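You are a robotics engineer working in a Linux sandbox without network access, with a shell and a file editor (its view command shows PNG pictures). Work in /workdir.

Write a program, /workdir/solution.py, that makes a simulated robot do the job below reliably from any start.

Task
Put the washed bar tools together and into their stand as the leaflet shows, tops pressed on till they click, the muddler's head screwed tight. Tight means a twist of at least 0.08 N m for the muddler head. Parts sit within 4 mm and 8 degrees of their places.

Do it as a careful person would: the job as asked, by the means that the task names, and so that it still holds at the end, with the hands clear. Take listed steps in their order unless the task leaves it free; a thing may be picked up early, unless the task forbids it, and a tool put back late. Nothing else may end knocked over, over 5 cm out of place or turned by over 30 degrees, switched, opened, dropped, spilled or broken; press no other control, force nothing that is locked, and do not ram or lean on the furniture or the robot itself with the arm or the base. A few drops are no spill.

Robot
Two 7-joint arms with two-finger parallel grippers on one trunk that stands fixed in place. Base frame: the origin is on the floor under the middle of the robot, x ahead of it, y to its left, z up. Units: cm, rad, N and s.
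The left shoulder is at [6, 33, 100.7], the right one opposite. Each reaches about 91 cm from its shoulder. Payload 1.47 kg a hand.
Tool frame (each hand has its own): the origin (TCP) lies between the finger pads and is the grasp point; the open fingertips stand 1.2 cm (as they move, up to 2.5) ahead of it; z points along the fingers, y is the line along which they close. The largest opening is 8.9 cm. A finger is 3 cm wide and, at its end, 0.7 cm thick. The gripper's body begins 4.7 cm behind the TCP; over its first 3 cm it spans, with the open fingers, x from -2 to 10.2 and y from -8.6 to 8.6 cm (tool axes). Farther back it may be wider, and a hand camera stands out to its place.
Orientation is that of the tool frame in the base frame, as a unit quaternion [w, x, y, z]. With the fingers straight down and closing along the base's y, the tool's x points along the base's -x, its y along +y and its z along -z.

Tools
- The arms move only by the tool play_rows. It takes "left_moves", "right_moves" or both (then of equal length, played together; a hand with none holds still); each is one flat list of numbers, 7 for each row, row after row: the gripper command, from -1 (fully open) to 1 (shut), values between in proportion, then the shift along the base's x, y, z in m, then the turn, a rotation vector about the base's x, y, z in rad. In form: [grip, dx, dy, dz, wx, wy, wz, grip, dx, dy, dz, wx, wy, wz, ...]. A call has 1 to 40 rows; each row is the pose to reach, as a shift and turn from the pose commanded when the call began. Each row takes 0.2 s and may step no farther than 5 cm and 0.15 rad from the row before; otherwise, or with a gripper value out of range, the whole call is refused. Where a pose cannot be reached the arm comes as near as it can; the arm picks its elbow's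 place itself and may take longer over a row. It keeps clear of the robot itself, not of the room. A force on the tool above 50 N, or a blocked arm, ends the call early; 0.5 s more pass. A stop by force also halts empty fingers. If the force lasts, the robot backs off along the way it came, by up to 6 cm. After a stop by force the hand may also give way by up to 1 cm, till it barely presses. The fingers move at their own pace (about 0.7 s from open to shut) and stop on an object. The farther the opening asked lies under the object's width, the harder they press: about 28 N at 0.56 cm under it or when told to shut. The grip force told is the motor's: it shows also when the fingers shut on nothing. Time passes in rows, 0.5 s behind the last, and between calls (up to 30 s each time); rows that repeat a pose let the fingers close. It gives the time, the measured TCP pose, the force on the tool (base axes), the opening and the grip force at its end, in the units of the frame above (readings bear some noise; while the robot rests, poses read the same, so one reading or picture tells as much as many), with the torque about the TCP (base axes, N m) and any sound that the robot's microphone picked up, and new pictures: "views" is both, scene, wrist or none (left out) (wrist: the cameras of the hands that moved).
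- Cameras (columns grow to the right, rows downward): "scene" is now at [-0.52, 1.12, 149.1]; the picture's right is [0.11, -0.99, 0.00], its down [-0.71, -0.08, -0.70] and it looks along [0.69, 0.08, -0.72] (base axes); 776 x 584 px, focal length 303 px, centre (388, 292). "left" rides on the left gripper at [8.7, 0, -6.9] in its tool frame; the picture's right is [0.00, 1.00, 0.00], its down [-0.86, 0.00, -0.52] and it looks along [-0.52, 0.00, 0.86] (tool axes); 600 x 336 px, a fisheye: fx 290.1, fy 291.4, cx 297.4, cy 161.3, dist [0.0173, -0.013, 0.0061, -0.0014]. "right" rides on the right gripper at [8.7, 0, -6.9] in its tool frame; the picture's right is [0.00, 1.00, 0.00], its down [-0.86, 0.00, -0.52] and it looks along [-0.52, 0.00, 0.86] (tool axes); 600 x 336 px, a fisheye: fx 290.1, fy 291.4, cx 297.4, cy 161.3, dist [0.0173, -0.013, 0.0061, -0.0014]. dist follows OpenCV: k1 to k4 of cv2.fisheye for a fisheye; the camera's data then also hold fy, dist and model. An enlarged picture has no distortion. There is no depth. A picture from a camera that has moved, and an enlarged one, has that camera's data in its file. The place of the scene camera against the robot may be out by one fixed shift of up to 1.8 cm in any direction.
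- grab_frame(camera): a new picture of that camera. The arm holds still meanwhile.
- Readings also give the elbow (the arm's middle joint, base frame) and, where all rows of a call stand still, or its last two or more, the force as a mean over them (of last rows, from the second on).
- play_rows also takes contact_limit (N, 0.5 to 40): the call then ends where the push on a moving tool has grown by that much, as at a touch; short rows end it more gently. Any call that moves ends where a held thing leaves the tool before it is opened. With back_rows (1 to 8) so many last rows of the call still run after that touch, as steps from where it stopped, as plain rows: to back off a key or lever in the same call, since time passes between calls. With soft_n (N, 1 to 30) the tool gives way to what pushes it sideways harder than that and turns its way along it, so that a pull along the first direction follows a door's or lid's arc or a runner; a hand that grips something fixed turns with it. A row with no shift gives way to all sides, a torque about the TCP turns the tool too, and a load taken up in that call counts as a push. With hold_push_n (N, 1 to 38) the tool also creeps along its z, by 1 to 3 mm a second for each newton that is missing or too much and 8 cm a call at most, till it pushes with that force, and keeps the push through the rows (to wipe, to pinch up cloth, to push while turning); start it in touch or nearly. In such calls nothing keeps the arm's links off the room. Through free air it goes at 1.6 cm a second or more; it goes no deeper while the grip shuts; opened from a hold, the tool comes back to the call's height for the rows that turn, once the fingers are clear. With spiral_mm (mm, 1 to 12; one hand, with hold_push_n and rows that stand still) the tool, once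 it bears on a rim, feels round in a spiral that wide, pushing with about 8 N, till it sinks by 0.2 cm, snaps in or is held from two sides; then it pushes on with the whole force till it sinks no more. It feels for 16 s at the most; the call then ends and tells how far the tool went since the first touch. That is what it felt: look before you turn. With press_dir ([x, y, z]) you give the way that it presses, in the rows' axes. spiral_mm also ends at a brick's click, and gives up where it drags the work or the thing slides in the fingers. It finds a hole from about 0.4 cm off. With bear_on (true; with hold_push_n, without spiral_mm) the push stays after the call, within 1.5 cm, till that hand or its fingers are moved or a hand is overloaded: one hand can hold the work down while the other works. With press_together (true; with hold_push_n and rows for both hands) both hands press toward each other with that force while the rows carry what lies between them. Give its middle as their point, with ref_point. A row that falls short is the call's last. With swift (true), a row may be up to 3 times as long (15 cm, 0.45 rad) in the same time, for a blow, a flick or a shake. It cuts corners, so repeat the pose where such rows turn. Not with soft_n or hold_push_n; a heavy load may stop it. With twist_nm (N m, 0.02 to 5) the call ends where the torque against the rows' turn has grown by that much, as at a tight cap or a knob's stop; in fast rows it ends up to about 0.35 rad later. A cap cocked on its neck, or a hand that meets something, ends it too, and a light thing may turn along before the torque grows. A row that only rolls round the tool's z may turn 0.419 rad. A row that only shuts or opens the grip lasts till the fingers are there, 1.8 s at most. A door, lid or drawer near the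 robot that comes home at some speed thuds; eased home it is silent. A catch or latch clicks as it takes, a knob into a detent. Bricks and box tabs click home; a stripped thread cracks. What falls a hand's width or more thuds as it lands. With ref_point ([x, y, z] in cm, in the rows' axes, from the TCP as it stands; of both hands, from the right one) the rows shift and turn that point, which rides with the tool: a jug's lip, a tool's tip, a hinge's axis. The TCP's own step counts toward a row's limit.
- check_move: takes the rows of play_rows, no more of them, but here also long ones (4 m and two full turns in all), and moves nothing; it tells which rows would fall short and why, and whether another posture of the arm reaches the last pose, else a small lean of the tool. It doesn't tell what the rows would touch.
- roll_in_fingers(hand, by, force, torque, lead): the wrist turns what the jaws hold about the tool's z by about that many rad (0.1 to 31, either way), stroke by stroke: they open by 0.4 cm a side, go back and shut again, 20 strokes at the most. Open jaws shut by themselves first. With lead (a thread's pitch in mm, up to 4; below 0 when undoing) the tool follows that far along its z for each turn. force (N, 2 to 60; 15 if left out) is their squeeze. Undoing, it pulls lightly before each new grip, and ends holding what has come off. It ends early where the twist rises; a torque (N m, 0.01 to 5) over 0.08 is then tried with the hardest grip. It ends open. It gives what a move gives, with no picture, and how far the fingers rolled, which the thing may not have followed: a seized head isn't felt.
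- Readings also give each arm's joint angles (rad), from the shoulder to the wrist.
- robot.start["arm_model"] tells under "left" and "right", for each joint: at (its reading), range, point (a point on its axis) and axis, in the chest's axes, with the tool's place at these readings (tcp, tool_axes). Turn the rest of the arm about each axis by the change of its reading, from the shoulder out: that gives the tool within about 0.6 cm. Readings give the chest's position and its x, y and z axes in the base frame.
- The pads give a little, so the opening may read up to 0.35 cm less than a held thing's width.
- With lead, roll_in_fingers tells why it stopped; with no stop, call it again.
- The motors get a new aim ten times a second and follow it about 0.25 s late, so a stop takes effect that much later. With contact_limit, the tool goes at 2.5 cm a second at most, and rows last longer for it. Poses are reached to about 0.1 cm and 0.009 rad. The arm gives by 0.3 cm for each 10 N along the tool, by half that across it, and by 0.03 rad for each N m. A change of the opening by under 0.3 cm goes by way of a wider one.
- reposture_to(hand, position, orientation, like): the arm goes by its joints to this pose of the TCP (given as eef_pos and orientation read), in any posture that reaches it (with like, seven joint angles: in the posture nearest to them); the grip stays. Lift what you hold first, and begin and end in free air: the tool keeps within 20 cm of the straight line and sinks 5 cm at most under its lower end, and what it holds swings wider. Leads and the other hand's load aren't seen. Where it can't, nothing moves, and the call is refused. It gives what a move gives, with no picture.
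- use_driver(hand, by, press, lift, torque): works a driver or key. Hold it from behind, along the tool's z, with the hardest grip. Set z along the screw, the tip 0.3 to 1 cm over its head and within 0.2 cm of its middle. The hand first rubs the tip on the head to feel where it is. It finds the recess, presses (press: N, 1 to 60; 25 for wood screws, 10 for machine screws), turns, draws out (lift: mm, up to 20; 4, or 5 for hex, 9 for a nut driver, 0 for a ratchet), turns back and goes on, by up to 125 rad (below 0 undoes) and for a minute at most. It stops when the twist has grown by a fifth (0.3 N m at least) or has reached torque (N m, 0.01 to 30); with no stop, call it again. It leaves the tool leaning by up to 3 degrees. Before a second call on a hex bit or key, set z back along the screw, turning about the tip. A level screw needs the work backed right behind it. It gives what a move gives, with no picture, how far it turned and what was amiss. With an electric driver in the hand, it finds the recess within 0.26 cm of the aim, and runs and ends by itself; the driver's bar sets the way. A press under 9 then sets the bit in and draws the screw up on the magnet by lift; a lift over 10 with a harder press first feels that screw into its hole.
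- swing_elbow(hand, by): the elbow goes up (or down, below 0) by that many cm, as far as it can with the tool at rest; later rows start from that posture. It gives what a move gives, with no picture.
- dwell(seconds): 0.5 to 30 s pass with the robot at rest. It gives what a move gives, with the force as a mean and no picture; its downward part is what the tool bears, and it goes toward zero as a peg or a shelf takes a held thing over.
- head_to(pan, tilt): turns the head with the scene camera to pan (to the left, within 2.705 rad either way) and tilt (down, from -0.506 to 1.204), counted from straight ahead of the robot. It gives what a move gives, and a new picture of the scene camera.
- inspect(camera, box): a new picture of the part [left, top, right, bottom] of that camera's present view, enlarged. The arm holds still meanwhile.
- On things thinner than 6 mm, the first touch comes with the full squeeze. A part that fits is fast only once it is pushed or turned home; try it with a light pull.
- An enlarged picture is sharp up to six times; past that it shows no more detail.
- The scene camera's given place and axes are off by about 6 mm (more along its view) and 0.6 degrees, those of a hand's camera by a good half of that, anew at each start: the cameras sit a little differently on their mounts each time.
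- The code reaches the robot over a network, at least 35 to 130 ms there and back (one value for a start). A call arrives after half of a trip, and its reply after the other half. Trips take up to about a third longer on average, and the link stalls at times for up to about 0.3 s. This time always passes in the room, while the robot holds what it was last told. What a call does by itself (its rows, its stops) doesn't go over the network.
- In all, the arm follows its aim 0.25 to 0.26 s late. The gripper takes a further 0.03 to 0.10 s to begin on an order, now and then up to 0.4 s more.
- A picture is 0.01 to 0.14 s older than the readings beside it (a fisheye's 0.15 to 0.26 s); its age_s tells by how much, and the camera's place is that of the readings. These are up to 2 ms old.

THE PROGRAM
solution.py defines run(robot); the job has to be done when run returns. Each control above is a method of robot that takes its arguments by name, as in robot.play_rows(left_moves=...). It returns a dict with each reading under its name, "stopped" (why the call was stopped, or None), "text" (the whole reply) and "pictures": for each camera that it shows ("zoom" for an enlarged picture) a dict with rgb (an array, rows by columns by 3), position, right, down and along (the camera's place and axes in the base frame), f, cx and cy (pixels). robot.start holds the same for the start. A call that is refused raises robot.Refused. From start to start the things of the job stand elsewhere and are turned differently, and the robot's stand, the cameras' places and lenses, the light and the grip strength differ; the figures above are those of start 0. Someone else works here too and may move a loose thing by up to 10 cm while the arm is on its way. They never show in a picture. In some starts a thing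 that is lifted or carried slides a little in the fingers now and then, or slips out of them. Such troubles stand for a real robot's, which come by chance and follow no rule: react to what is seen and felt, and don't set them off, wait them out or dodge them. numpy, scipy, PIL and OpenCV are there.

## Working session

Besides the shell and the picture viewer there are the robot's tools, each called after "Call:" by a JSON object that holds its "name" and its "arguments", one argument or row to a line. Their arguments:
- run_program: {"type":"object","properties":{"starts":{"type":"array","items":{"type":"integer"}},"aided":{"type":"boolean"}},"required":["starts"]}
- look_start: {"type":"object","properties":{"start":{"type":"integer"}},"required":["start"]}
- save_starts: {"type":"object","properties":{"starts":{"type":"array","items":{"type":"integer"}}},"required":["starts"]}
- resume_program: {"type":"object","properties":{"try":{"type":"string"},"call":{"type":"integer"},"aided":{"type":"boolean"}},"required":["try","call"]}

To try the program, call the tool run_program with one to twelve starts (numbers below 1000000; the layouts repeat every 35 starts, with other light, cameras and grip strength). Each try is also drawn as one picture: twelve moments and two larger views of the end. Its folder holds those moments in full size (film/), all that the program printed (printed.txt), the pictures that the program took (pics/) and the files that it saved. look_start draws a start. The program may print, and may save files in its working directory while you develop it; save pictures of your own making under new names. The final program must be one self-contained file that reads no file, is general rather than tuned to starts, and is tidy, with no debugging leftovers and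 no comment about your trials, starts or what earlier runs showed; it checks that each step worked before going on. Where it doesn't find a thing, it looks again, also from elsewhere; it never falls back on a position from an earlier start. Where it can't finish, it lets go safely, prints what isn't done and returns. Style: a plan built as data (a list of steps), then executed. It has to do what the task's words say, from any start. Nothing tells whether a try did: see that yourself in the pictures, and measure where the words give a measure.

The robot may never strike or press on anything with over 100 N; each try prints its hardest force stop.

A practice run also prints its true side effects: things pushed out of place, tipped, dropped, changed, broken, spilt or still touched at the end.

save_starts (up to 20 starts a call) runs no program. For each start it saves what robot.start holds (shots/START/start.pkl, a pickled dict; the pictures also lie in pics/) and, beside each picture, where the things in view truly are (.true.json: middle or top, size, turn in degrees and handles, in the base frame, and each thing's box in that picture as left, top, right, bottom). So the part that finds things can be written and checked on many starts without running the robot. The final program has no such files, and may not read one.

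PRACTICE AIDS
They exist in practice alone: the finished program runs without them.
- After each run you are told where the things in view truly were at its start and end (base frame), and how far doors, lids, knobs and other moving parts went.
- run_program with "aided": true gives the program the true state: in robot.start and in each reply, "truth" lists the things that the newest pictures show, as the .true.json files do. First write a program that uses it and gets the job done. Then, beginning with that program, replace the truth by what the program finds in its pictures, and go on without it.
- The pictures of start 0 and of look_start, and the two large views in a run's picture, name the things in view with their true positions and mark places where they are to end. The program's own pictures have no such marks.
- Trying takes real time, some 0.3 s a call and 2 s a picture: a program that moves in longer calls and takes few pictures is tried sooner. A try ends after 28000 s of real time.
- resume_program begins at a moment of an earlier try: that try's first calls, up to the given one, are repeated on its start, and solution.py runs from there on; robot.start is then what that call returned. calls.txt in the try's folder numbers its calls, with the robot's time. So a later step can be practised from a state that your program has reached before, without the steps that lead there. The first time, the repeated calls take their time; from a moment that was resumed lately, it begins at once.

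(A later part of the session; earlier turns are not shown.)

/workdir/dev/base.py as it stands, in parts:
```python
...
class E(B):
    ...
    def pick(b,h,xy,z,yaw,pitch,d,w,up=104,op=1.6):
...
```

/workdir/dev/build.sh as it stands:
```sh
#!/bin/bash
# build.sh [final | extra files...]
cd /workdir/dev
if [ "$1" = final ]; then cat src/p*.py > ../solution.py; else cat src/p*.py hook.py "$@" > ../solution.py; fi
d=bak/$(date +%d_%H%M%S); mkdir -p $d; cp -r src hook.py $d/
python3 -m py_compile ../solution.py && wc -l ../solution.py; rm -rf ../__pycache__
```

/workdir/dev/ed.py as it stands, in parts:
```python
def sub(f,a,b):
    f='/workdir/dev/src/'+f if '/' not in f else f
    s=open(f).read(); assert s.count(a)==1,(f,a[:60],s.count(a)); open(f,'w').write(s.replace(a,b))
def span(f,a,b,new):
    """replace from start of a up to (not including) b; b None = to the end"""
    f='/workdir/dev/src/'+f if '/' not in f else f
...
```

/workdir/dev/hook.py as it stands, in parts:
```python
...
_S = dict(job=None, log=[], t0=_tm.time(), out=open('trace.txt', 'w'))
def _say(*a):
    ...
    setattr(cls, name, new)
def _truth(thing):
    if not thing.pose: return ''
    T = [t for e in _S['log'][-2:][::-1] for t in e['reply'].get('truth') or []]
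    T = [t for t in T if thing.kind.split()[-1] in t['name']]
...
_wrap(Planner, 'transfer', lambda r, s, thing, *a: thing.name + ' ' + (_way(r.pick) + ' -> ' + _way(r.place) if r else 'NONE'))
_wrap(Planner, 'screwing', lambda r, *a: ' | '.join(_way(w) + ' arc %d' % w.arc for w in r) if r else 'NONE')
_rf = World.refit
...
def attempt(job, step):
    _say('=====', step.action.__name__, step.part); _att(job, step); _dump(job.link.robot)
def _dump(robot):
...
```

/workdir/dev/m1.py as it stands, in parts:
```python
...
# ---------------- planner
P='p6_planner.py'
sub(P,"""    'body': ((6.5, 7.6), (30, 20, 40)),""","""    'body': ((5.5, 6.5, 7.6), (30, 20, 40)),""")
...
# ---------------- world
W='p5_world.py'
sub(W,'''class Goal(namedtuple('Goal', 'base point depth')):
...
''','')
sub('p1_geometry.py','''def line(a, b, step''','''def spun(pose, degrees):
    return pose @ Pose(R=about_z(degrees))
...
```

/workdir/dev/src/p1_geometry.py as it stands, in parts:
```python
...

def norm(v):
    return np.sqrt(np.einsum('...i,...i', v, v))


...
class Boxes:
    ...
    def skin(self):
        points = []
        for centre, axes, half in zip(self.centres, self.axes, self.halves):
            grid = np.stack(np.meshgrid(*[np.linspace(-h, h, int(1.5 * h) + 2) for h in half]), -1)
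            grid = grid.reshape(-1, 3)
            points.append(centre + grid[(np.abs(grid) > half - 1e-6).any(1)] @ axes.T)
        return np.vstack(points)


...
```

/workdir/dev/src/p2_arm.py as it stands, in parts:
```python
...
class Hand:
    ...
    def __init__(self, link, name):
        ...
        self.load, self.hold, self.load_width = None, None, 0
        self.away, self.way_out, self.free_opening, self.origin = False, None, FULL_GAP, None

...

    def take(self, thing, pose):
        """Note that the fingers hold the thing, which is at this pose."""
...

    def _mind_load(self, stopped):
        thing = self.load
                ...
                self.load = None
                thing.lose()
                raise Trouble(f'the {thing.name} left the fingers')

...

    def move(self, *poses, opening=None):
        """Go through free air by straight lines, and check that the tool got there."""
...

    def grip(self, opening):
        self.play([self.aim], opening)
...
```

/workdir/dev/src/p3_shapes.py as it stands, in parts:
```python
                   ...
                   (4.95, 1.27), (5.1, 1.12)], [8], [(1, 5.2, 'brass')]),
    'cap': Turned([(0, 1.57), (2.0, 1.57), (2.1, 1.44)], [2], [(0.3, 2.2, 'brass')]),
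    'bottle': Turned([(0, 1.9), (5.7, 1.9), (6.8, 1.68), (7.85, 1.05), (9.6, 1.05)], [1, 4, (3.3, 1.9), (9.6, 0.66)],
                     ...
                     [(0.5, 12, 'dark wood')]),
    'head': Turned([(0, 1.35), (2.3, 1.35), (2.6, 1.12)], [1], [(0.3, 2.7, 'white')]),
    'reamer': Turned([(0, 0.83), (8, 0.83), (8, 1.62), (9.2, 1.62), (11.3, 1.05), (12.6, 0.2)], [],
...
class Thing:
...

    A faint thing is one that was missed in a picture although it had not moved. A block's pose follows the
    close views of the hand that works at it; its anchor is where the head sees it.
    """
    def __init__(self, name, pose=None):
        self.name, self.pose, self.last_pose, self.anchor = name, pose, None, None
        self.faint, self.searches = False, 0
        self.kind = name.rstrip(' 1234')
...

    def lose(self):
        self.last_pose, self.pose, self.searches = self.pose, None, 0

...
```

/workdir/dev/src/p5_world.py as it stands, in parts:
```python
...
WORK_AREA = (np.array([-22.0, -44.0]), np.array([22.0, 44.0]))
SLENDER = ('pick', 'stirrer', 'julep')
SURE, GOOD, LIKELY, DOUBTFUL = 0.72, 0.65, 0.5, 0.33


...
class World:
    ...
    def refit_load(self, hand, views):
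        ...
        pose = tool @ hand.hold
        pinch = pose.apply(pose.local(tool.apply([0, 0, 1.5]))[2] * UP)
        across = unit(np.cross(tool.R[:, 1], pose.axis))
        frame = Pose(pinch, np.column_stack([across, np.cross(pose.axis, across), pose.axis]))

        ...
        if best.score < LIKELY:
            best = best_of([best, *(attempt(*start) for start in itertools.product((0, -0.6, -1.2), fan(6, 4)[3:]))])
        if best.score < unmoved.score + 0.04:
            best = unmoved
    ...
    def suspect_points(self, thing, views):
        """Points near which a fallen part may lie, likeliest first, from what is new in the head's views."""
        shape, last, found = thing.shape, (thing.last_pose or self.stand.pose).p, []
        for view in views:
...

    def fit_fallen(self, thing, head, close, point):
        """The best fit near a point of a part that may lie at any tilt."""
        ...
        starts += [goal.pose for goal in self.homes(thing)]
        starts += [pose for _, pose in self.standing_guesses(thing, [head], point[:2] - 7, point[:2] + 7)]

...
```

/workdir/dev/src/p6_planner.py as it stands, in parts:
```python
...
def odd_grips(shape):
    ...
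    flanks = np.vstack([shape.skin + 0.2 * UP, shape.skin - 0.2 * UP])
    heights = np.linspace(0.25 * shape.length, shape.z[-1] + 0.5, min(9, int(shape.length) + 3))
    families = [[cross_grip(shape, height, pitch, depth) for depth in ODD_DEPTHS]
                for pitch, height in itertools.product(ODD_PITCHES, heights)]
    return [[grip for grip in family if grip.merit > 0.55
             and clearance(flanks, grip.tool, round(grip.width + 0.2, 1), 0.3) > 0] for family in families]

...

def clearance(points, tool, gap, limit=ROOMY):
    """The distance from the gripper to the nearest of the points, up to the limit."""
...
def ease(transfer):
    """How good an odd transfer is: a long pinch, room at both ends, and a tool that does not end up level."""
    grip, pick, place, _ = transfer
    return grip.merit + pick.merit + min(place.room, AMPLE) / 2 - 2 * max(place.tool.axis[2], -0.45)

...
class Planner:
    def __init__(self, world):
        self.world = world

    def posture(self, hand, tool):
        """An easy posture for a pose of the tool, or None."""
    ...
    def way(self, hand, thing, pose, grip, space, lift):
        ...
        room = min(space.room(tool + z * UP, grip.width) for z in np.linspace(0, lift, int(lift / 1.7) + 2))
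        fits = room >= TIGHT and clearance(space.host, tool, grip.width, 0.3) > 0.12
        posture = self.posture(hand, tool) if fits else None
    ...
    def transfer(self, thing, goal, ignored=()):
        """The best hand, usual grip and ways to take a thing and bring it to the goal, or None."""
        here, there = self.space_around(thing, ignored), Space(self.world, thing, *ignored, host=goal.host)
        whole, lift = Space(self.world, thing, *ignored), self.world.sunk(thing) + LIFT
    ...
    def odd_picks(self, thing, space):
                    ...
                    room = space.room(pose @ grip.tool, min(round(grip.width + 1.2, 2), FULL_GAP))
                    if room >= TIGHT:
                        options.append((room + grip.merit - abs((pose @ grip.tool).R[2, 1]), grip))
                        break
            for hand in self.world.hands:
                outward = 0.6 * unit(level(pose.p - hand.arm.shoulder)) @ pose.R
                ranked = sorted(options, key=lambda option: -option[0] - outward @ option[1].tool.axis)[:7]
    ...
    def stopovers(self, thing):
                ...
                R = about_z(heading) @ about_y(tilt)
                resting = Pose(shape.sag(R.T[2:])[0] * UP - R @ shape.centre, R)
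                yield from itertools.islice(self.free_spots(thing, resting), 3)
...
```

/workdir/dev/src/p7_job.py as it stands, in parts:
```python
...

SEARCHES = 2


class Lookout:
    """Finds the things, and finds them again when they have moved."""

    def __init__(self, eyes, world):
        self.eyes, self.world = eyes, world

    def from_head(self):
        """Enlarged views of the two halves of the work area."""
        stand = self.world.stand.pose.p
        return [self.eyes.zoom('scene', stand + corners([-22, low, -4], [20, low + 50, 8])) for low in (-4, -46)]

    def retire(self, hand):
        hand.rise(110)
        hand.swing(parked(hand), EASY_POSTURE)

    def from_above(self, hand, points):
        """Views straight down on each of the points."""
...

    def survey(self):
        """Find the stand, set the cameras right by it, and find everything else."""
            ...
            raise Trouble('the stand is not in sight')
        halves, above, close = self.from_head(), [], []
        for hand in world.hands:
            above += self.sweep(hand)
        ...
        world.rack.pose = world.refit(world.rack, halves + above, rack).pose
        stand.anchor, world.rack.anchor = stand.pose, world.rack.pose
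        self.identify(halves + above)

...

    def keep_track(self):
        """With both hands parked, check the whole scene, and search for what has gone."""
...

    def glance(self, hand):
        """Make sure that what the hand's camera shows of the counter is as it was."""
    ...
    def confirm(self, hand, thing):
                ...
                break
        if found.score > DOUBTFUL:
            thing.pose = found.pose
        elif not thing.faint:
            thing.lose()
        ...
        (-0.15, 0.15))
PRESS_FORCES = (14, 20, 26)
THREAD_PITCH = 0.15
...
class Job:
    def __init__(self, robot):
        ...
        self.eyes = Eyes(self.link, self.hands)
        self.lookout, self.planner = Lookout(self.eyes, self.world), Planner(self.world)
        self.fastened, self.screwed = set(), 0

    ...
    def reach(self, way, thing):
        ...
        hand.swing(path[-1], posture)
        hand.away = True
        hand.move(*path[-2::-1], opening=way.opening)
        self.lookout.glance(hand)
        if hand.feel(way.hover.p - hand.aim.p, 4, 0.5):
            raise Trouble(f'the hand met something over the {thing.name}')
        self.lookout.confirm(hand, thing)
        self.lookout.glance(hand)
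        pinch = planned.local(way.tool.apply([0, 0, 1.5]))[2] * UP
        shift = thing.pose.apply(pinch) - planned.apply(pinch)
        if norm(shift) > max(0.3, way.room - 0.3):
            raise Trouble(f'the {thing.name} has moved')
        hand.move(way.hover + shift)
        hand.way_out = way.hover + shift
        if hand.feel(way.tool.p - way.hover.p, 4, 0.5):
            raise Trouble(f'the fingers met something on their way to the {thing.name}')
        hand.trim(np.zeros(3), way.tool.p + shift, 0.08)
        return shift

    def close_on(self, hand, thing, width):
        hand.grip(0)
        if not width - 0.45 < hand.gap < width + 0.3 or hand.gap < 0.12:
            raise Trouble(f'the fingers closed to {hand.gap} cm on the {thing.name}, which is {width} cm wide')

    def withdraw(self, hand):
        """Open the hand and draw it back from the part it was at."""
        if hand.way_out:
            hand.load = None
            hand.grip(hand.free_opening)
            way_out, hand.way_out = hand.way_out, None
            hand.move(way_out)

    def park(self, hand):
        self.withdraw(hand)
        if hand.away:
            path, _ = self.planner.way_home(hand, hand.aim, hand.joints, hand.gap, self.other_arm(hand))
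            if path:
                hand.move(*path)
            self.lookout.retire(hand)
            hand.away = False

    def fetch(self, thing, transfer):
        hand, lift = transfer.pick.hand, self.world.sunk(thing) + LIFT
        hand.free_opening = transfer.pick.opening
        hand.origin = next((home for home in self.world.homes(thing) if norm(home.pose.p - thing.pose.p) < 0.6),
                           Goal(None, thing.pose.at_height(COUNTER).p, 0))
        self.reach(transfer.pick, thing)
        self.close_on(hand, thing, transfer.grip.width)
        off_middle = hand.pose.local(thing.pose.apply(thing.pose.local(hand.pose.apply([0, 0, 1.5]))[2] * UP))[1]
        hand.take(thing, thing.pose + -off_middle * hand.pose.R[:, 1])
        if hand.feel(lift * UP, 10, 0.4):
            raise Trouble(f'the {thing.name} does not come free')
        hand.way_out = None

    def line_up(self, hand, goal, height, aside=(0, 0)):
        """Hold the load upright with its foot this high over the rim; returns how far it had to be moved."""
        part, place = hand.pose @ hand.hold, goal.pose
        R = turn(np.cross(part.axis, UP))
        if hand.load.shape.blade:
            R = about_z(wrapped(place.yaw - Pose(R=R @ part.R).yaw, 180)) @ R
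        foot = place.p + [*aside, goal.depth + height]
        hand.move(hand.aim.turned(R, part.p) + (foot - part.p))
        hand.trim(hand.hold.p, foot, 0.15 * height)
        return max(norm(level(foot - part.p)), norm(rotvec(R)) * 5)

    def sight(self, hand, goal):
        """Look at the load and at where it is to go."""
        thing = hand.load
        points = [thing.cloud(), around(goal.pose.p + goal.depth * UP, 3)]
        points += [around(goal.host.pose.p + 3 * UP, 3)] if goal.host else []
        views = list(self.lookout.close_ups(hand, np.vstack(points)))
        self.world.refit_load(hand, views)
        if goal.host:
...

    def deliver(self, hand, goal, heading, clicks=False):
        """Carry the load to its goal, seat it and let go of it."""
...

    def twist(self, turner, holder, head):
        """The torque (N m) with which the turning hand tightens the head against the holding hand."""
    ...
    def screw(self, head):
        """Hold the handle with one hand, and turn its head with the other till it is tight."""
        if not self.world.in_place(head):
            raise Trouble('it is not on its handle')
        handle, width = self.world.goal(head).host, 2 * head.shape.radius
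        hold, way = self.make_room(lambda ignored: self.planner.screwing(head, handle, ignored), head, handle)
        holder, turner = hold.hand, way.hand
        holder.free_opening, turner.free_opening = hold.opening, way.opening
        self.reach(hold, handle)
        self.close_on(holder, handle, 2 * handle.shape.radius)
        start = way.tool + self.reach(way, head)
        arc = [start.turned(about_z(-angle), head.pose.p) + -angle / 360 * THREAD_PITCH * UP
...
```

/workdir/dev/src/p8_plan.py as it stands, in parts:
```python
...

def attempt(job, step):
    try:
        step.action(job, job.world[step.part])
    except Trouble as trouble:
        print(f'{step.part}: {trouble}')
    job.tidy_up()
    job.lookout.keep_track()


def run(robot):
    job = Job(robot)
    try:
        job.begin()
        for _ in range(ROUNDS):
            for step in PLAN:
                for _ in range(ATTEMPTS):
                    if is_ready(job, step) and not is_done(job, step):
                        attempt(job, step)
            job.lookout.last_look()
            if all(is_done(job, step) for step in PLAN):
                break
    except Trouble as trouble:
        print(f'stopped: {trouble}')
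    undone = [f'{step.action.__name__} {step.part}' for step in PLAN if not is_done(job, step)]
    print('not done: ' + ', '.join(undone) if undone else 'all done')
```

```bash
cd /workdir/dev; cat > m2.py <<'EOF'
from ed import *
A='p2_arm.py'
sub(A,"self.away, self.way_out, self.free_opening, self.origin = False, None, FULL_GAP, None","self.way_out, self.free_opening, self.origin = None, FULL_GAP, None")
span(A,"    def take(self, thing, pose):","    def _mind_load",'''    def pinch(self, pose):
        """The point of a part's axis that is nearest to the middle of the pads."""
        return pose.apply(pose.local(self.pose.apply([0, 0, 1.5]))[2] * UP)

    def take(self, thing):
        """Note that the fingers hold the thing, and have brought its axis midway between them."""
        tool, pose = self.pose, thing.pose
        closing, pinch = tool.R[:, 1], self.pinch(pose)
        pose = pose.turned(turn(np.cross(closing, pose.axis) * (closing @ pose.axis)), pinch)
        thing.pose = pose + closing * (closing @ (tool.p - pinch))
        self.load, self.hold, self.load_width = thing, tool.inverse() @ thing.pose, self.gap

''')
sub(A,"                thing.lose()\n","                thing.lose(astray=True)\n")
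span(A,"    def move(self, *poses","    def grip(self",'''    def _arrive(self, pose, stopped=None):
        miss = norm(self.pose.p - pose.p)
        if miss > 0.6:
            self.aim = self.pose
        if stopped or miss > 2.0:
            raise Trouble(f'the {self.name} hand stopped: {stopped or "it fell short"}')

    def _touch(self, rows, force):
        stopped = self.play(rows, contact_limit=force)
        if stopped and 'as much as was asked' not in stopped:
            raise Trouble(f'the {self.name} hand stopped: {stopped}')
        return bool(stopped)

    def move(self, *poses, opening=None):
        """Go through free air by straight lines, and check that the tool got there."""
        rows = []
        for a, b in zip([self.aim, *poses], poses):
            rows += rows[-1:] + line(a, b, 2.5 if self.load else 4.0)
        self._arrive(poses[-1], self.play(rows, opening))

    def carry(self, *poses):
        """Take the load gently along straight lines; False if it touched something, and has backed off."""
        rows = [self.aim, *polyline([self.aim, *poses], 2.0)]
        if self._touch(rows[1:], 4):
            self.move(rows[max(0, np.argmin([norm(row.p - self.pose.p) for row in rows]) - 1)])
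            return False
        self._arrive(poses[-1])
        return True

    def rise(self, z):
        """Go up to a height, or as near to it as the arm gets."""
        if self.aim.p[2] < z:
            self.play(line(self.aim, self.aim.at_height(z), 4.0))
            self.aim = self.pose

    def feel(self, shift, force, step):
        """Go slowly by a shift; True if something was touched on the way."""
        return self._touch(line(self.aim, self.aim + shift, step), force)

''')
S='p3_shapes.py'
sub(S,"""    A faint thing is one that was missed in a picture although it had not moved. A block's pose follows the
    close views of the hand that works at it; its anchor is where the head sees it.""","""    A faint thing is one that was missed in a picture although it had not moved. One that is astray may lie at any
    tilt. A block's pose follows the close views of the hand that works at it; its anchor is where the head sees it.""")
sub(S,"self.faint, self.searches = False, 0","self.faint, self.astray, self.searches = False, False, 0")
sub(S,"""    def lose(self):
        self.last_pose, self.pose, self.searches = self.pose, None, 0""","""    def lose(self, astray=False):
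        self.last_pose, self.pose, self.astray, self.searches = self.pose, None, astray, 0""")
sub(S,"""[(0, 1.57), (2.0, 1.57), (2.1, 1.44)], [2],""","""[(0, 1.57), (2.0, 1.57), (2.1, 1.44)], [2, (0, 1.3)],""")
sub(S,"""(2.6, 1.12)], [1],""","""(2.6, 1.12)], [1, (0, 0.42)],""")

W='p5_world.py'
sub(W,"""        pinch = pose.apply(pose.local(tool.apply([0, 0, 1.5]))[2] * UP)
""","")
sub(W,"frame = Pose(pinch, np","frame = Pose(hand.pinch(pose), np")
sub(W,"""            best = best_of([best, *(attempt(*start) for start in itertools.product((0, -0.6, -1.2), fan(6, 4)[3:]))])
""","""            starts = [*itertools.product((0, -0.6, -1.2), fan(6, 4)[3:]), *itertools.product((-2.3, -3, -3.7), fan(8, 1))]
            best = best_of([best, *(attempt(*start) for start in starts)])
""")
sub(W,"""        starts += [pose for _, pose in self.standing_guesses(thing, [head], point[:2] - 7, point[:2] + 7)]""",
"""        starts += [pose for _, pose in self.standing_guesses(thing, views[:2], point[:2] - 10, point[:2] + 10)]""")

P='p6_planner.py'
sub(P,"""    def __init__(self, world):
        self.world = world

    def posture""",'''    """Plans grips and paths; a pose of the tool at which a grip has failed is used again only for want of another."""

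    def __init__(self, world):
        self.world, self.failed = world, []

    def posture''')
sub(P,"""        fits = room >= TIGHT and""","""        if any(norm(tool.p - other.p) < 0.6 and np.trace(tool.R.T @ other.R) > 2.95 for other in self.failed):
            room = min(room, TIGHT + 0.01)
        fits = room >= TIGHT and""")
sub(P,"resting = Pose(shape.sag(R.T[2:])[0] * UP - R @ shape.centre, R)","resting = Pose((shape.sag(R.T[2:])[0] + 0.2 * bool(tilt)) * UP - R @ shape.centre, R)")

J='p7_job.py'
span(J,"SEARCHES = 2","    def from_above(",'''SEARCHES = 2


class Lookout:
    """Finds the things, and finds them again when they have moved."""

    def __init__(self, eyes, world, planner):
        self.eyes, self.world, self.planner = eyes, world, planner
        self.frames, self.first_views = [], []

    def from_head(self):
        """Enlarged views of the two halves of the work area."""
        return [self.eyes.part('scene', frame) for frame in self.frames]

    def retire(self, hand):
        hand.rise(110)
        hand.swing(parked(hand), EASY_POSTURE)

''')
sub(J,"""        halves, above, close = self.from_head(), [], []
""","""        self.frames = [self.eyes.frame('scene', stand.pose.p + corners([-22, y, -4], [20, y + 50, 8])) for y in (-4, -46)]
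        halves, above, close = self.from_head(), [], []
""")
sub(J,"""        stand.anchor, world.rack.anchor = stand.pose, world.rack.pose
""","""        stand.anchor, world.rack.anchor, self.first_views = stand.pose, world.rack.pose, halves
""")
sub(J,'''    def survey(self):''','''    def around_point(self, point, reach):
        """Enlarged views of a place from above and from the sides, taken by the nearest hand that can."""
        views, space = [], Space(self.world)
        for hand in sorted(self.world.hands, key=lambda hand: norm(point - hand.arm.shoulder)):
            for aside, pitch in ((0, 35), (-45, 55), (45, 55), (0, 62)):
                tool = self.eyes.aim_at(hand, point, hand.heading_to(point) + aside, pitch, 104)
                path = len(views) < 3 and self.planner.route(hand, hand.aim, hand.joints, tool, hand.gap, space)[0]
                if path:
                    hand.move(*path)
                    self.eyes.steady()
                    views.append(self.eyes.zoom(hand.name, point + corners([-reach, -reach, -2], [reach, reach, 4])))
            if not is_parked(hand):
                self.retire(hand)
        return views

    def survey(self):''')
span(J,"    def keep_track(self):","    def glance(",'''    def hunt(self, thing, head):
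        """Look closely wherever a part may have fallen, till it is found."""
        world, best, area = self.world, Fit(None, 0.42), self.world.area(6)
        for view, first in zip(head, self.first_views):
            view.novel = view.changes(first) & view.open_counter(*area) & first.open_counter(*area)
        for point, doubt in world.suspect_points(thing, head):
            close = self.around_point(point, thing.shape.bound + doubt)
            for view in close:
                view.novel = view.open_counter(*area)
            best = best_of([best, world.fit_fallen(thing, head, close, point)])
            if best.score > GOOD:
                break
        thing.pose, thing.astray, thing.faint = best.pose, False, False

    def keep_track(self):
        """With both hands parked, check the whole scene, and search for what has gone."""
        world, head = self.world, self.from_head()
        for block in (world.stand, world.rack):
            world.track_block(block, head)
        for thing in world.check(world.on_counter(), head):
            thing.lose()
        sought, views = [thing for thing in world.missing() if thing.searches < SEARCHES], list(head)
        for thing in [thing for thing in sought if thing.astray]:
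            self.hunt(thing, head)
            thing.searches += 1
        self.identify(views)
        for thing in sought:
            if not thing.pose and thing.last_pose and thing.name not in BYSTANDERS:
                self.hunt(thing, head)
        for hand in world.hands:
            if not all(thing.pose for thing in sought):
                views += self.sweep(hand)
                self.retire(hand)
                self.identify(views)
        for thing in world.missing():
            thing.searches += 1
            if thing.name in BYSTANDERS:
                thing.pose, thing.faint = thing.last_pose, True

''')
sub(J,"""        if found.score > DOUBTFUL:
            thing.pose = found.pose
        elif not thing.faint:""","""        if thing.kind in REVERSIBLE and thing.last_pose and not self.world.in_place(thing):
            twin = self.world.refit(thing, views, end_for_end(thing.shape, found.pose))
            found = twin if twin.score > found.score + 0.04 else found
        if found.score > DOUBTFUL:
            thing.pose = found.pose
        elif not thing.faint:""")
sub(W,"SLENDER = ('pick', 'stirrer', 'julep')\n","SLENDER = ('pick', 'stirrer', 'julep')\nREVERSIBLE = ('cap', 'head', 'large thimble', 'small thimble')\n")
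span(W,"        points = []\n        for point in [point for _","    def fit_fallen",'''        points = []
        for _, point in sorted(found, key=lambda f: -f[0])[:4]:
            if all(norm(point - other) > 4 for other in points):
                points.append(point)
        return [(point, 3.5) for point in points] + [(level(last) + (COUNTER + 2.5) * UP, 11)]

''')
sub(W,'''"""Points near which a fallen part may lie, likeliest first, from what is new in the head's views."""''','''"""Where a fallen part may lie, and within what distance: by what is new in the head's views, or as it was."""''')
sub(W,"""        shape, last, found = thing.shape, (thing.last_pose or self.stand.pose).p, []""","""        shape, last, found = thing.shape, thing.last_pose.p, []""")
sub(P,'''def clearance(points''','''def is_parked(hand):
    return norm(hand.aim.p - parked(hand).p) < 1


def clearance(points''')
sub(J,"""        self.lookout, self.planner = Lookout(self.eyes, self.world), Planner(self.world)
""","""        self.planner = Planner(self.world)
        self.lookout = Lookout(self.eyes, self.world, self.planner)
""")
sub(J,"        hand.away = True\n","")
span(J,"        if hand.feel(way.hover.p - hand.aim.p, 4, 0.5):","    def withdraw(",'''        if hand.feel(way.hover.p - hand.aim.p, 4, 0.5):
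            self.missed(thing, way.tool, 'the hand met something over it')
        self.lookout.confirm(hand, thing)
        self.lookout.glance(hand)
        pinch = planned.local(way.tool.apply([0, 0, 1.5]))[2] * UP
        shift = thing.pose.apply(pinch) - planned.apply(pinch)
        if norm(shift) > max(0.3, way.room - 0.3) or thing.pose.axis @ planned.axis < 0.97:
            raise Trouble(f'the {thing.name} is not as it seemed from afar')
        hand.move(way.hover + shift)
        hand.way_out = way.hover + shift
        if not hand.feel(way.tool.p - way.hover.p, 4, 0.5):
            hand.trim(np.zeros(3), way.tool.p + shift, 0.08)
        elif norm(way.tool.p + shift - hand.pose.p) < 0.3 and askew(planned):
            hand.move(hand.aim + 0.1 * UP)
        else:
            self.missed(thing, way.tool, 'the fingers met something on their way to it')
        return shift

    def missed(self, thing, tool, why):
        """Give up a grip; the thing is then looked at anew."""
        self.planner.failed.append(tool)
        thing.lose(astray=True)
        raise Trouble(f'no grip on the {thing.name}: {why}')

    def close_on(self, hand, thing, width):
        hand.grip(0)
        if not width - 0.45 < hand.gap < width + 0.3 or hand.gap < 0.12:
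            self.missed(thing, hand.aim, f'the fingers closed to {hand.gap} cm where it is {width} cm wide')

''')
span(J,"    def park(self, hand):","    def sight(",'''    def park(self, hand):
        self.withdraw(hand)
        if not is_parked(hand):
            path, _ = self.planner.way_home(hand, hand.aim, hand.joints, hand.gap, self.other_arm(hand))
            if path:
                hand.move(*path)
            self.lookout.retire(hand)

    def touch_down(self, hand):
        """Bring the fingertips all but onto the surface, if that is near, so that they get round a thin part."""
        if Space(self.world).over_surfaces(hand.pose.apply(gripper(hand.gap).skin)).min() < 0.5:
            if hand.feel(-0.7 * UP, 3, 0.08):
                hand.move(hand.aim + 0.08 * UP)

    def fetch(self, thing, transfer):
        hand, lift, pose = transfer.pick.hand, self.world.sunk(thing) + LIFT, thing.pose
        hand.free_opening = transfer.pick.opening
        hand.origin = next((home for home in self.world.homes(thing) if norm(home.pose.p - pose.p) < 0.6),
                           Goal(None, pose.p, 0, pose.R))
        self.reach(transfer.pick, thing)
        if transfer.grip.width < 1.5:
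            self.touch_down(hand)
        self.close_on(hand, thing, transfer.grip.width)
        hand.take(thing)
        self.fastened.discard(thing)
        if hand.feel(lift * UP, 10, 0.4):
            raise Trouble(f'the {thing.name} does not come free')
        hand.way_out = None

    def line_up(self, hand, goal, height, aside=(0, 0)):
        """Hold the load as it is to rest, but this high over the rim; returns how far it had to be moved."""
        part, place = hand.pose @ hand.hold, goal.pose
        R = turn(np.cross(part.axis, place.axis))
        if hand.load.shape.blade and goal.base:
            R = about_z(wrapped(place.yaw - Pose(R=R @ part.R).yaw, 180)) @ R
        foot = place.p + [*aside, goal.depth + height]
        hand.move(hand.aim.turned(R, part.p) + (foot - part.p))
        hand.trim(hand.hold.p, foot, 0.15 * min(height, 1))
        return max(norm(level(foot - part.p)), norm(rotvec(R)) * 5)

''')
span(J,"    def deliver(self","    def twist(",'''    def bring_over(self, hand, goal, heading):
        """Carry the load to over its goal, and see how it sits in the fingers; returns the way to the goal."""
        for _ in range(5):
            way, path = self.planner.delivery(hand, goal, heading)
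            there = norm(path[-1].p - hand.aim.p) < 2 and norm(rotvec(path[-1].R @ hand.aim.R.T)) < 0.2
            if not (there or hand.carry(*path)):
                self.world.refit_load(hand, list(self.lookout.close_ups(hand, hand.load.cloud())))
                continue
            self.line_up(hand, goal, SIGHT_HEIGHT)
            self.sight(hand, goal)
            if self.line_up(hand, goal, SIGHT_HEIGHT) < 0.35:
                return way
        raise Trouble(f'the {hand.load.name} does not line up with its place')

    def deliver(self, hand, goal, heading, clicks=False):
        """Carry the load to its goal, seat it and let go of it."""
        thing = hand.load
        for aside in TAPS:
            way = self.bring_over(hand, goal, heading)
            heading = bearing(way.tool.axis)
            self.line_up(hand, goal, 0.3, aside)
            self.link.sounds.clear()
            if self.lower(hand, goal) and (self.press if clicks else self.seat)(hand, goal):
                break
            hand.feel((goal.depth + SIGHT_HEIGHT - self.short_of(hand, goal)) * UP, 12, 0.3)
        else:
            raise Trouble(f'the {thing.name} does not go in')
        if clicks:
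            self.fastened.add(thing)
        hand.free_opening, hand.way_out = way.opening, hand.aim + (way.hover.p - way.tool.p)
        self.withdraw(hand)
        if goal.pose.tilt > 5:
            thing.lose(astray=True)
        else:
            thing.pose, thing.faint = Pose(goal.pose.p, about_z(thing.pose.yaw)), False
            self.lookout.confirm(hand, thing)

    def convey(self, thing, transfer, clicks=False):
        self.fetch(thing, transfer)
        self.deliver(transfer.pick.hand, transfer.goal, bearing(transfer.place.tool.axis), clicks)

    def make_room(self, plan, *busy):
        """Make a plan with plan(ignored things), or None; loose parts that are in its way are moved aside first."""
        found = plan(())
        if found:
            return found
        waiting = [thing for thing in self.world.known(*busy) if thing.name in LOOSE and thing.on_counter()]
        ways = [way for way in plan(waiting) or () if isinstance(way, Way)]
        sweep = [(tool, way.opening) for way in ways
                 for tool in [way.tool, *polyline([way.tool, way.hover, at_cruise(way.hover, way.opening)], 1.5)]]
        moved = [self.set_aside(thing, sweep) for thing in waiting
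                 if thing.pose and any(clearance(thing.cloud(), tool, gap) < AMPLE for tool, gap in sweep)]
        if not all(thing.pose for thing in busy):
            raise Trouble(f'the {busy[0].name} is out of sight')
        return plan(()) if any(moved) else None

    def set_aside(self, thing, sweep):
        """Move a loose part out of the gripper's sweep; False if there is no way to."""
        spots = list(itertools.islice(self.planner.free_spots(thing, sweep=sweep), 4))
        transfers = itertools.chain((self.planner.transfer(thing, spot) for spot in spots),
                                    (self.planner.rescue(thing, spot) for spot in spots[:1]))
        transfer = next(filter(None, transfers), None)
        if transfer:
            self.convey(thing, transfer)
            self.park(transfer.pick.hand)
            self.lookout.keep_track()
        return bool(transfer)

    def put(self, thing, clicks=False):
        """Bring a part to its place, or, if no one grip does that, a step nearer to it."""
        goal = self.world.goal(thing)
        transfer = (self.make_room(functools.partial(self.planner.transfer, thing, goal), thing)
                    or self.make_room(functools.partial(self.planner.rescue, thing, goal), thing))
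        if not transfer:
            raise Stuck(f'no grip on the {thing.name} keeps clear of the other things')
        self.convey(thing, transfer, clicks and transfer.goal is goal)

    def press_on(self, thing):
        self.put(thing, clicks=True)

''')
sub(J,"""        if not self.world.in_place(head):
            raise Trouble('it is not on its handle')
        handle, width = self.world.goal(head).host, 2 * head.shape.radius
        hold, way = self.make_room(lambda ignored: self.planner.screwing(head, handle, ignored), head, handle)
        holder, turner = hold.hand, way.hand
""","""        if not self.world.in_place(head):
            return self.put(head)
        handle, width = self.world.goal(head).host, 2 * head.shape.radius
        ways = self.make_room(functools.partial(self.planner.screwing, head, handle), head, handle)
        if not ways:
            raise Stuck('the two hands find no room at the muddler')
        hold, way = ways
        holder, turner = hold.hand, way.hand
""")
sub(J,"""            hand.load = None
            thing.lose()
""","""            hand.load = None
            thing.lose(astray=True)
""")
sub(J,"PRESS_FORCES = ","SIGHT_HEIGHT = 2.4\nPRESS_FORCES = ")
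open('src/'+J,'a').write('''
    def safely(self, action, *arguments):
        """Do something and tidy up, whatever comes of it; returns the trouble that it met, or None."""
        try:
            action(*arguments)
        except Trouble as trouble:
            print(trouble)
            return trouble
        finally:
            self.tidy_up()
''')
sub('p1_geometry.py','''def norm(v):''','''class Stuck(Trouble):
    """There is no way to do a step as things stand."""


def norm(v):''')
sub(P,'''        """The best hand, usual grip and ways to take a thing and bring it to the goal, or None."""
''','''        """The best hand, usual grip and ways to take a standing thing and bring it to the goal, or None."""
        if thing.pose.tilt > 15:
            return None
''')
span('p8_plan.py','def attempt(job, step):',None,'''def attempt(job, step):
    """Try a step once, and look at what has come of it; False if there is no use in trying again for now."""
    trouble = job.safely(step.action, job, job.world[step.part])
    job.safely(job.lookout.keep_track)
    return not isinstance(trouble, Stuck)


def run(robot):
    job = Job(robot)
    try:
        job.begin()
        for _ in range(ROUNDS):
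            for step in PLAN:
                for _ in range(ATTEMPTS):
                    if is_done(job, step) or not is_ready(job, step) or not attempt(job, step):
                        break
            job.safely(job.lookout.last_look)
            if all(is_done(job, step) for step in PLAN):
                break
    except Trouble as trouble:
        print(f'stopped: {trouble}')
    undone = [f'{step.action.__name__} {step.part}' for step in PLAN if not is_done(job, step)]
    print('not done: ' + ', '.join(undone) if undone else 'all done')
''')
sub('./hook.py',"_say('=====', step.action.__name__, step.part); _att(job, step); _dump(job.link.robot)","_say('=====', step.action.__name__, step.part); r = _att(job, step); _dump(job.link.robot); return r")
sub('./hook.py',"_wrap(Planner, 'screwing'","""_wrap(Planner, 'rescue', lambda r, s, thing, *a: thing.name + ' ' + _f(thing.pose) + ' ' + (_way(r.pick) + ' -> ' + _way(r.place) + ' m%.1f w%.2f ' % (r.grip.merit, r.grip.width) + (r.goal.base.name if r.goal.base else _f(r.goal.pose)) if r else 'NONE'))
_wrap(World, 'fit_fallen', lambda r, s, thing, head, close, point: '%s at %s views %d: %s score %.2f' % (thing.name, np.round(point, 1), len(close), _f(r.pose), r.score))
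_wrap(Lookout, 'hunt', lambda r, s, thing, head: '%s %s %s' % (thing.name, _f(thing.pose), _truth(thing, 8)))
_wrap(Hand, 'carry', lambda r, *a: '' if r else 'BUMP')
_wrap(Planner, 'screwing'""")
sub('./hook.py',"""def _truth(thing):
    if not thing.pose: return ''
    T = [t for e in _S['log'][-2:][::-1]""","""def _truth(thing, n=2):
    if not thing.pose: return ''
    T = [t for e in _S['log'][-n:][::-1]""")
EOF
python3 m2.py && ./build.sh; cat > w4.py <<'EOF'
from rp import *
for k,s in SHAPES.items():
    if k in ('stand','rack','carafe','kettle','cup') or 'syrup' in k: continue
    t=time.time(); F=odd_grips(s); n=len(F)//len(ODD_PITCHES)
    print(k,sum(map(bool,F)),sum(map(len,F)),'%.1fs'%(time.time()-t))
    for i,p in enumerate(ODD_PITCHES):
        if p in (65,90): print('   ',p,[ (len(f),f[0].width,round(f[0].merit,1)) if f else '-' for f in F[i*n:i*n+n]])
R=Rec('015_start10'); j=R.at(102); t=R.w['top']; t0=time.time()
r=j.planner.rescue(t,R.w.goal(t)); print(r and (r.pick.hand.name,180-r.pick.tool.tilt,bearing(r.pick.tool.axis),r.pick.room,bearing(r.place.tool.axis),r.grip.width,r.grip.merit,r.goal.pose.p),time.time()-t0)
EOF
OMP_NUM_THREADS=1 python3 w4.py 2>&1 | sed 's/np.float64//g'
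```

```text
2471 ../solution.py
body 97 630 0.7s
    65 [(7, 5.0, (1.4)), (7, 5.12, (1.3)), (7, 5.23, (1.3)), (7, 5.33, (1.4)), (7, 5.45, (1.4)), (7, 5.56, (1.4)), (7, 5.65, 1.5), (4, 5.65, 1.5), (3, 5.65, (0.7))]
    90 [(5, 4.99, (1.4)), (5, 5.09, (1.4)), (5, 5.21, (1.4)), (5, 5.32, (1.4)), (5, 5.44, (1.4)), (5, 5.55, (1.4)), (5, 5.65, (1.4)), (6, 5.65, 1.5), (3, 5.65, (0.6))]
top 40 150 0.3s
    65 [(5, 5.69, (1.2)), (3, 5.69, (1.1)), (2, 5.69, (0.6)), '-', '-', '-', '-', (2, 2.54, (0.7))]
    90 [(5, 5.69, (1.2)), (5, 5.69, (1.0)), '-', '-', '-', '-', '-', (3, 2.54, (0.6))]
cap 55 298 0.2s
    65 [(7, 3.14, 1.5), (6, 3.14, 1.5), (5, 3.14, 1.5), (3, 3.14, (1.2)), (3, 3.14, (0.7))]
    90 [(6, 3.14, 1.5), (6, 3.14, 1.5), (6, 3.14, 1.5), (5, 3.14, (1.1)), (3, 3.14, (0.6))]
bottle 71 414 0.4s
    65 [(7, 3.8, 1.5), (7, 3.8, 1.5), (7, 3.8, 1.5), (6, 3.8, 1.5), (3, 3.8, (1.2)), '-', '-', '-', (3, 2.1, (0.7))]
    90 [(6, 3.8, 1.5), (6, 3.8, 1.5), (6, 3.8, 1.5), (6, 3.8, 1.5), (5, 3.8, (1.0)), '-', '-', '-', (3, 2.1, (0.6))]
pourer 60 267 0.2s
    65 [(6, 2.04, (0.9)), (4, 2.04, (1.0)), (3, 2.04, (0.9)), '-', '-', (3, 0.69, (1.1)), (4, 0.59, (1.0))]
    90 [(4, 2.04, (0.9)), (4, 2.04, (1.0)), (4, 2.04, (0.9)), '-', '-', (6, 0.65, (1.2)), (6, 0.56, (0.8))]
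handle 89 606 0.5s
    65 [(7, 2.2, 1.5), (7, 2.2, 1.5), (7, 2.2, 1.5), (7, 2.2, 1.5), (7, 2.2, 1.5), (7, 2.2, 1.5), (5, 2.2, 1.5), (3, 2.2, (0.7)), '-']
    90 [(6, 2.2, 1.5), (6, 2.2, 1.5), (6, 2.2, 1.5), (6, 2.2, 1.5), (6, 2.2, 1.5), (6, 2.2, 1.5), (6, 2.2, 1.5), (3, 2.2, (0.6)), (6, 0.76, (0.8))]
head 50 287 0.2s
    65 [(7, 2.7, 1.5), (6, 2.7, 1.5), (5, 2.7, 1.5), (3, 2.7, (1.1)), '-']
    90 [(6, 2.7, 1.5), (6, 2.7, 1.5), (6, 2.7, 1.5), (5, 2.7, (1.0)), '-']
reamer 51 326 0.5s
    65 [(7, 1.66, 1.5), (7, 1.66, 1.5), '-', '-', (7, 3.24, (1.3)), (4, 3.24, (1.4)), '-', '-', '-']
    90 [(6, 1.66, 1.5), (6, 1.66, 1.5), (6, 1.66, 1.5), '-', (5, 3.24, (1.2)), (5, 3.24, (1.3)), '-', '-', '-']
large thimble 99 685 0.6s
    65 [(7, 3.4, 1.5), (7, 3.4, 1.5), (7, 3.4, 1.5), (7, 3.4, 1.5), (7, 3.4, 1.5), (7, 3.4, 1.5), (6, 3.4, 1.5), (4, 3.4, (1.4)), (3, 3.4, (0.7))]
    90 [(6, 3.4, 1.5), (6, 3.4, 1.5), (6, 3.4, 1.5), (6, 3.4, 1.5), (6, 3.4, 1.5), (6, 3.4, 1.5), (6, 3.4, 1.5), (5, 3.4, (1.3)), (3, 3.4, (0.6))]
small thimble 88 593 0.5s
    65 [(7, 2.6, 1.5), (7, 2.6, 1.5), (7, 2.6, 1.5), (7, 2.6, 1.5), (7, 2.6, 1.5), (5, 2.6, 1.5), (4, 2.6, (1.4)), (3, 2.6, (0.7))]
    90 [(6, 2.6, 1.5), (6, 2.6, 1.5), (6, 2.6, 1.5), (6, 2.6, 1.5), (6, 2.6, 1.5), (6, 2.6, 1.5), (5, 2.6, (1.2)), (3, 2.6, (0.6))]
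pick 80 571 0.5s
    65 [(9, 0.34, 1.5), (9, 0.34, 1.5), (9, 0.34, 1.5), (9, 0.34, 1.5), '-', '-', (7, 1.18, (1.1)), (4, 1.18, (1.1)), (3, 1.18, (0.6))]
    90 [(7, 0.34, 1.5), (7, 0.34, 1.5), (7, 0.34, 1.5), (7, 0.34, 1.5), (7, 0.34, 1.5), '-', (5, 1.18, (1.1)), (5, 1.18, (1.1)), '-']
stirrer 68 557 0.7s
    65 [(7, 0.8, (1.2)), (9, 0.57, 1.5), (9, 0.54, 1.5), (9, 0.54, 1.5), (9, 0.54, 1.5), (9, 0.54, 1.5), (9, 0.54, 1.5), '-', '-']
    90 [(6, 0.8, (1.0)), (7, 0.54, 1.5), (7, 0.54, 1.5), (7, 0.54, 1.5), (7, 0.54, 1.5), (7, 0.54, 1.5), (7, 0.54, 1.5), '-', '-']
julep 60 468 0.7s
    65 [(8, 1.14, 1.5), (8, 1.14, 1.5), (8, 1.14, 1.5), (8, 1.14, 1.5), (8, 1.14, 1.5), '-', '-', '-', '-']
    90 [(7, 1.14, 1.5), (7, 1.14, 1.5), (7, 1.14, 1.5), (7, 1.14, 1.5), (7, 1.14, 1.5), (7, 1.14, 1.5), '-', '-', '-']
('left', (14.999999999999972), (75.0), (0.45214971465410647), (-15.499037916971849), 2.54, (0.7846433945860938), array([74.533, 14.009, 89.697])) 10.093363523483276
```

```bash
cd /workdir/dev; cat > m3.py <<'EOF'
from ed import *
P='p6_planner.py'
sub(P,'''    """How good an odd transfer is: a long pinch, room at both ends, and a tool that does not end up level."""
    grip, pick, place, _ = transfer
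    return grip.merit + pick.merit + min(place.room, AMPLE) / 2 - 2 * max(place.tool.axis[2], -0.45)''','''    """How good an odd transfer is: a good pinch, room at both ends, and a tool that does not end up level."""
    grip, pick, place, _ = transfer
    return grip.merit + pick.merit + min(pick.room, 0.8) + min(place.room, 0.8) - 2 * max(place.tool.axis[2], -0.45)''')
sub(P,'''    return [[grip for grip in family if grip.merit > 0.55
             and clearance''','''    return [[grip._replace(merit=grip.merit - 0.06 * norm(grip.tool.apply([0, 0, 1.5]) - shape.centre))
             for grip in family if grip.merit > 0.55
             and clearance''')
EOF
python3 m3.py; cat > inject.py <<'EOF'


# ---- development: let chosen parts fall on purpose, then recover through the normal program ----
import os, random
def _variant():
    for i in range(999):
        try: os.makedirs(f'/tmp/var/{i}'); return i
        except FileExistsError: pass
_carry = Hand.carry
def _carry2(hand, *path):
    name = hand.load.name; rnd = _S['rnd']
    if not _S['drops'].get(name): return _carry(hand, *path)
    _S['drops'][name] -= 1
    rows = polyline([hand.aim, *path], 1.0); k = rnd.randrange(len(rows))
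    tip = rnd.choice(_S['tips'])
    if tip:
        k = rnd.randrange(max(1, len(rows) // 2))
    hand.move(*[p for p in path if norm(level(p.p - hand.aim.p)) < 0.1][:1], *polyline([hand.aim, *path], 6)[:1 + k // 6]) if False else hand.play(rows[:k + 1])
    if tip:
        axis = about_z(rnd.uniform(-70, 70)) @ hand.aim.R[:, 1]
        hand.move(hand.aim + 1.5 * UP, (hand.aim + 1.5 * UP).turned(turn(-axis * np.radians(tip)), hand.aim.p + 1.5 * UP))
    _say('DROP', name, k, 'tip', tip, _f(hand.pose @ hand.hold))
    op = min(hand.gap + 1.0, FULL_GAP); flat = [1 - 2 * op / FULL_GAP, 0, 0, 0, 0, 0, 0] * 4 + [1, 0, 0, 0, 0, 0, 0] * 4
    stopped = hand.link.call('play_rows', **{f'{hand.name}_moves': flat})['stopped']
    hand._mind_load(stopped)
    return _carry(hand, *path)
Hand.carry = _carry2
_run3 = run
def run(robot):
    v = _variant(); _S['rnd'] = random.Random(v + SEED)
    parts, drops, _S['tips'] = CASES[v % len(CASES)]
    _S['drops'] = dict(drops); PLAN[:] = [s for s in PLAN if s.part in parts]
    _say('CASE', v, parts, drops); _run3(robot)
EOF
cat > case.py <<'EOF'
SEED = 0
CASES = [(('body', 'top', 'cap'), dict(body=1, top=1, cap=1), (0, 0, 35))]
EOF
rm -rf /tmp/var; ./build.sh inject.py case.py; OMP_NUM_THREADS=1 python3 w4.py 2>&1 | sed 's/np.float64//g' | tail -1
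```

```text
2507 ../solution.py
('left', (14.999999999999972), (75.0), (0.45214971465410647), (-15.499037916971849), 2.54, (0.6429660659488667), array([74.533, 14.009, 89.697])) 5.813165903091431
```

```bash
cd /workdir/dev; cat > w5.py <<'EOF'
from rp import *
R=Rec('015_start10'); j=R.at(102); t=R.w['top']; t0=time.time()
for g,w in j.planner.odd_picks(t,j.planner.space_around(t,())): print(w.hand.name,'lean %.0f head %.0f room %.2f merit %.2f w %.2f gm %.2f'%(180-w.tool.tilt,bearing(w.tool.axis),w.room,w.merit,g.width,g.merit), w.tool.p)
sp=j.planner.space_around(t,())
for g in grips(t)+[corner_grip(t.shape,3.85,p) for p in (45,55,65)]:
    print(round(180-g.tool.tilt),[round(sp.room(spun(t.pose,h)@g.tool,g.width+1.2),1) for h in range(30,150,10)])
EOF
OMP_NUM_THREADS=1 python3 w5.py 2>&1 | sed 's/np.float64//g'
```

```text
left lean 65 head 45 room 0.46 merit -0.25 w 2.54 gm 0.54 [60.248 41.733 86.122]
left lean 75 head 45 room 0.54 merit -0.15 w 2.54 gm 0.46 [60.196 41.681 85.92 ]
left lean 82 head 45 room 0.47 merit -0.23 w 2.54 gm 0.43 [60.455 41.94  85.716]
left lean 30 head 60 room 0.56 merit 0.18 w 2.54 gm 0.41 [60.469 41.535 86.343]
left lean 15 head 75 room 0.45 merit 0.16 w 2.54 gm 0.64 [60.86  41.853 86.34 ]
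25 [(-0.6), (-0.6), (-0.1), (0.1), (-0.0), (-0.1), (-0.2), (-0.2), (-0.6), (-0.7), (-1.0), (-1.4)]
15 [(-0.8), (-0.7), (-0.6), (-0.3), (-0.2), (-0.2), (-0.3), (-0.6), (-0.8), (-0.9), (-1.1), (-1.3)]
35 [(-0.6), (-0.1), (0.2), (0.4), (0.2), (0.1), (0.0), (-0.1), (-0.1), (-0.6), (-0.7), (-1.2)]
45 [(-0.1), (0.3), (0.5), (0.5), (0.4), (0.2), (0.2), (0.2), (0.0), (-0.1), (-0.6), (-0.7)]
55 [(0.3), (0.4), (0.7), (0.6), (0.7), (0.5), (0.3), (0.3), (0.2), (-0.0), (-0.2), (-0.6)]
65 [(0.3), (0.7), (0.8), (0.8), (1.0), (-1.2), (-2.9), (-2.4), (0.4), (0.2), (-0.2), (-0.5)]
```

```bash
cd /workdir/dev; python3 - <<'EOF'
from ed import *
sub('p6_planner.py',"np.linspace(0.25 * shape.length, shape.z[-1] + 0.5, min(9, int(shape.length) + 3))","np.arange(0.25 * shape.length, shape.z[-1] + 1.6, max(0.4, shape.length / 13))")
EOF
OMP_NUM_THREADS=1 python3 w5.py 2>&1 | sed 's/np.float64//g' | grep lean;  OMP_NUM_THREADS=1 python3 w4.py 2>&1 | sed 's/np.float64//g' | tail -1; rm -rf /tmp/var; ./build.sh inject.py case.py
```

```text
left lean 65 head 45 room 0.46 merit -0.25 w 2.54 gm 0.46 [60.248 41.733 86.197]
left lean 55 head 45 room 0.47 merit -0.16 w 2.54 gm 0.53 [60.093 41.578 86.213]
left lean 75 head 45 room 0.81 merit 0.12 w 2.54 gm 0.44 [59.718 41.203 85.776]
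left lean 75 head 45 room 0.55 merit -0.14 w 2.54 gm 0.38 [60.196 41.681 85.995]
left lean 82 head 45 room 0.80 merit 0.09 w 2.54 gm 0.77 [59.895 41.38  85.503]
left lean 15 head 75 room 0.48 merit 0.19 w 2.54 gm 0.55 [60.85  41.816 86.414]
('left', (14.999999999999972), (75.0), (0.48170040259763264), (-15.499037916971849), 2.54, (0.5539141076313779), array([74.533, 14.009, 89.697])) 8.873149394989014
2507 ../solution.py
```

```bash
cd /workdir/dev; cat > w5.py <<'EOF'
from rp import *
R=Rec('015_start10'); j=R.at(102); t=R.w['top']; P=j.planner
sp=P.space_around(t,())
for pitch in (45,55,65):
  g=corner_grip(t.shape,3.85,pitch)
  for h in (45,55,65,75):
    tool=spun(t.pose,h)@g.tool
    for hand in j.hands:
        q=P.posture(hand,tool); w=P.way(hand,t,spun(t.pose,h),g,sp,3)
        print(pitch,h,hand.name,[round(sp.room(tool+z*UP,g.width),2) for z in (0,1.5,3,5)],q if q is None else (q.round(1),round(sp.room_for_arm(hand,q),1)),w and round(w.room,2))
print(R.w.stand.pose.local(t.pose.p))
EOF
OMP_NUM_THREADS=1 python3 w5.py 2>&1 | sed 's/np.float64//g'
```

```text
45 45 left [(0.92), (0.9), (0.91), (1.34)] (array([-0.4,  0.2,  0.4,  2.2, -1.6,  0.6,  2. ]), (13.3)) None
45 45 right [(0.92), (0.9), (0.91), (1.34)] None None
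45 55 left [(0.98), (0.97), (0.97), (1.0)] (array([-0.4,  0.3,  0.4,  2.2, -1.4,  0.7,  2.1]), (13.8)) 0.53
45 55 right [(0.98), (0.97), (0.97), (1.0)] None None
45 65 left [(0.73), (0.72), (0.71), (0.76)] (array([-0.3,  0.3,  0.4,  2.1, -1.3,  0.9,  2.1]), (12.7)) 0.47
45 65 right [(0.73), (0.72), (0.71), (0.76)] None None
45 75 left [(0.61), (0.59), (0.59), (0.64)] (array([-0.2,  0.4,  0.4,  2. , -1.2,  1. ,  2.2]), (10.6)) None
45 75 right [(0.61), (0.59), (0.59), (0.64)] None None
55 45 left [(1.1), (1.09), (1.11), (1.4)] (array([-0.6,  0.3,  0.7,  2.3, -1.8,  0.8,  2.3]), (14.1)) 0.55
55 45 right [(1.1), (1.09), (1.11), (1.4)] None None
55 55 left [(1.21), (1.23), (1.21), (1.3)] (array([-0.5,  0.3,  0.6,  2.2, -1.6,  0.9,  2.3]), (12.1)) 0.66
55 55 right [(1.21), (1.23), (1.21), (1.3)] None None
55 65 left [(1.08), (1.1), (1.08), (1.23)] (array([-0.4,  0.4,  0.6,  2.1, -1.5,  1.1,  2.3]), (10.3)) 0.65
55 65 right [(1.08), (1.1), (1.08), (1.23)] None None
55 75 left [(0.86), (0.89), (0.86), (1.04)] (array([-0.3,  0.5,  0.5,  2. , -1.4,  1.2,  2.3]), (8.3)) 0.55
55 75 right [(0.86), (0.89), (0.86), (1.04)] None None
65 45 left [(1.38), (1.37), (1.38), (1.44)] (array([-0.9,  0.4,  1. ,  2.4, -2.1,  1.1,  2.4]), (13.3)) 0.83
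65 45 right [(1.38), (1.37), (1.38), (1.44)] None None
65 55 left [(1.33), (1.32), (1.34), (1.46)] (array([-0.6,  0.4,  0.8,  2.3, -1.8,  1.2,  2.5]), (10.1)) 0.8
65 55 right [(1.33), (1.32), (1.34), (1.46)] None None
65 65 left [(1.37), (1.37), (1.38), (1.54)] (array([-0.4,  0.5,  0.7,  2.1, -1.7,  1.3,  2.5]), (7.2)) 0.93
65 65 right [(1.37), (1.37), (1.38), (1.54)] None None
65 75 left [(0.55), (0.55), (0.84), (1.46)] (array([-0.3,  0.6,  0.6,  2. , -1.5,  1.5,  2.5]), (5.2)) 0.55
65 75 right [(0.55), (0.55), (0.84), (1.46)] None None
[-10.074  35.71   -4.   ]
```

```bash
cd /workdir/dev; python3 - <<'EOF'
from ed import *
sub('p6_planner.py',"""                    if room >= TIGHT:
                        options.append((room + grip.merit - abs((pose @ grip.tool).R[2, 1]), grip))
                        break
""","""                    if room >= TIGHT:
                        options.append((min(room, AMPLE) + grip.merit - abs((pose @ grip.tool).R[2, 1]), grip))
                    if room >= AMPLE:
                        break
""")
EOF
OMP_NUM_THREADS=1 python3 w4.py 2>&1 | sed 's/np.float64//g' | tail -1; rm -rf /tmp/var; ./build.sh inject.py case.py
```

```text
('left', (14.999999999999972), (75.0), (0.48170040259763264), (-15.499037916971849), 2.54, (0.5539141076313779), array([74.533, 14.009, 89.697])) 10.846906423568726
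2508 ../solution.py
```

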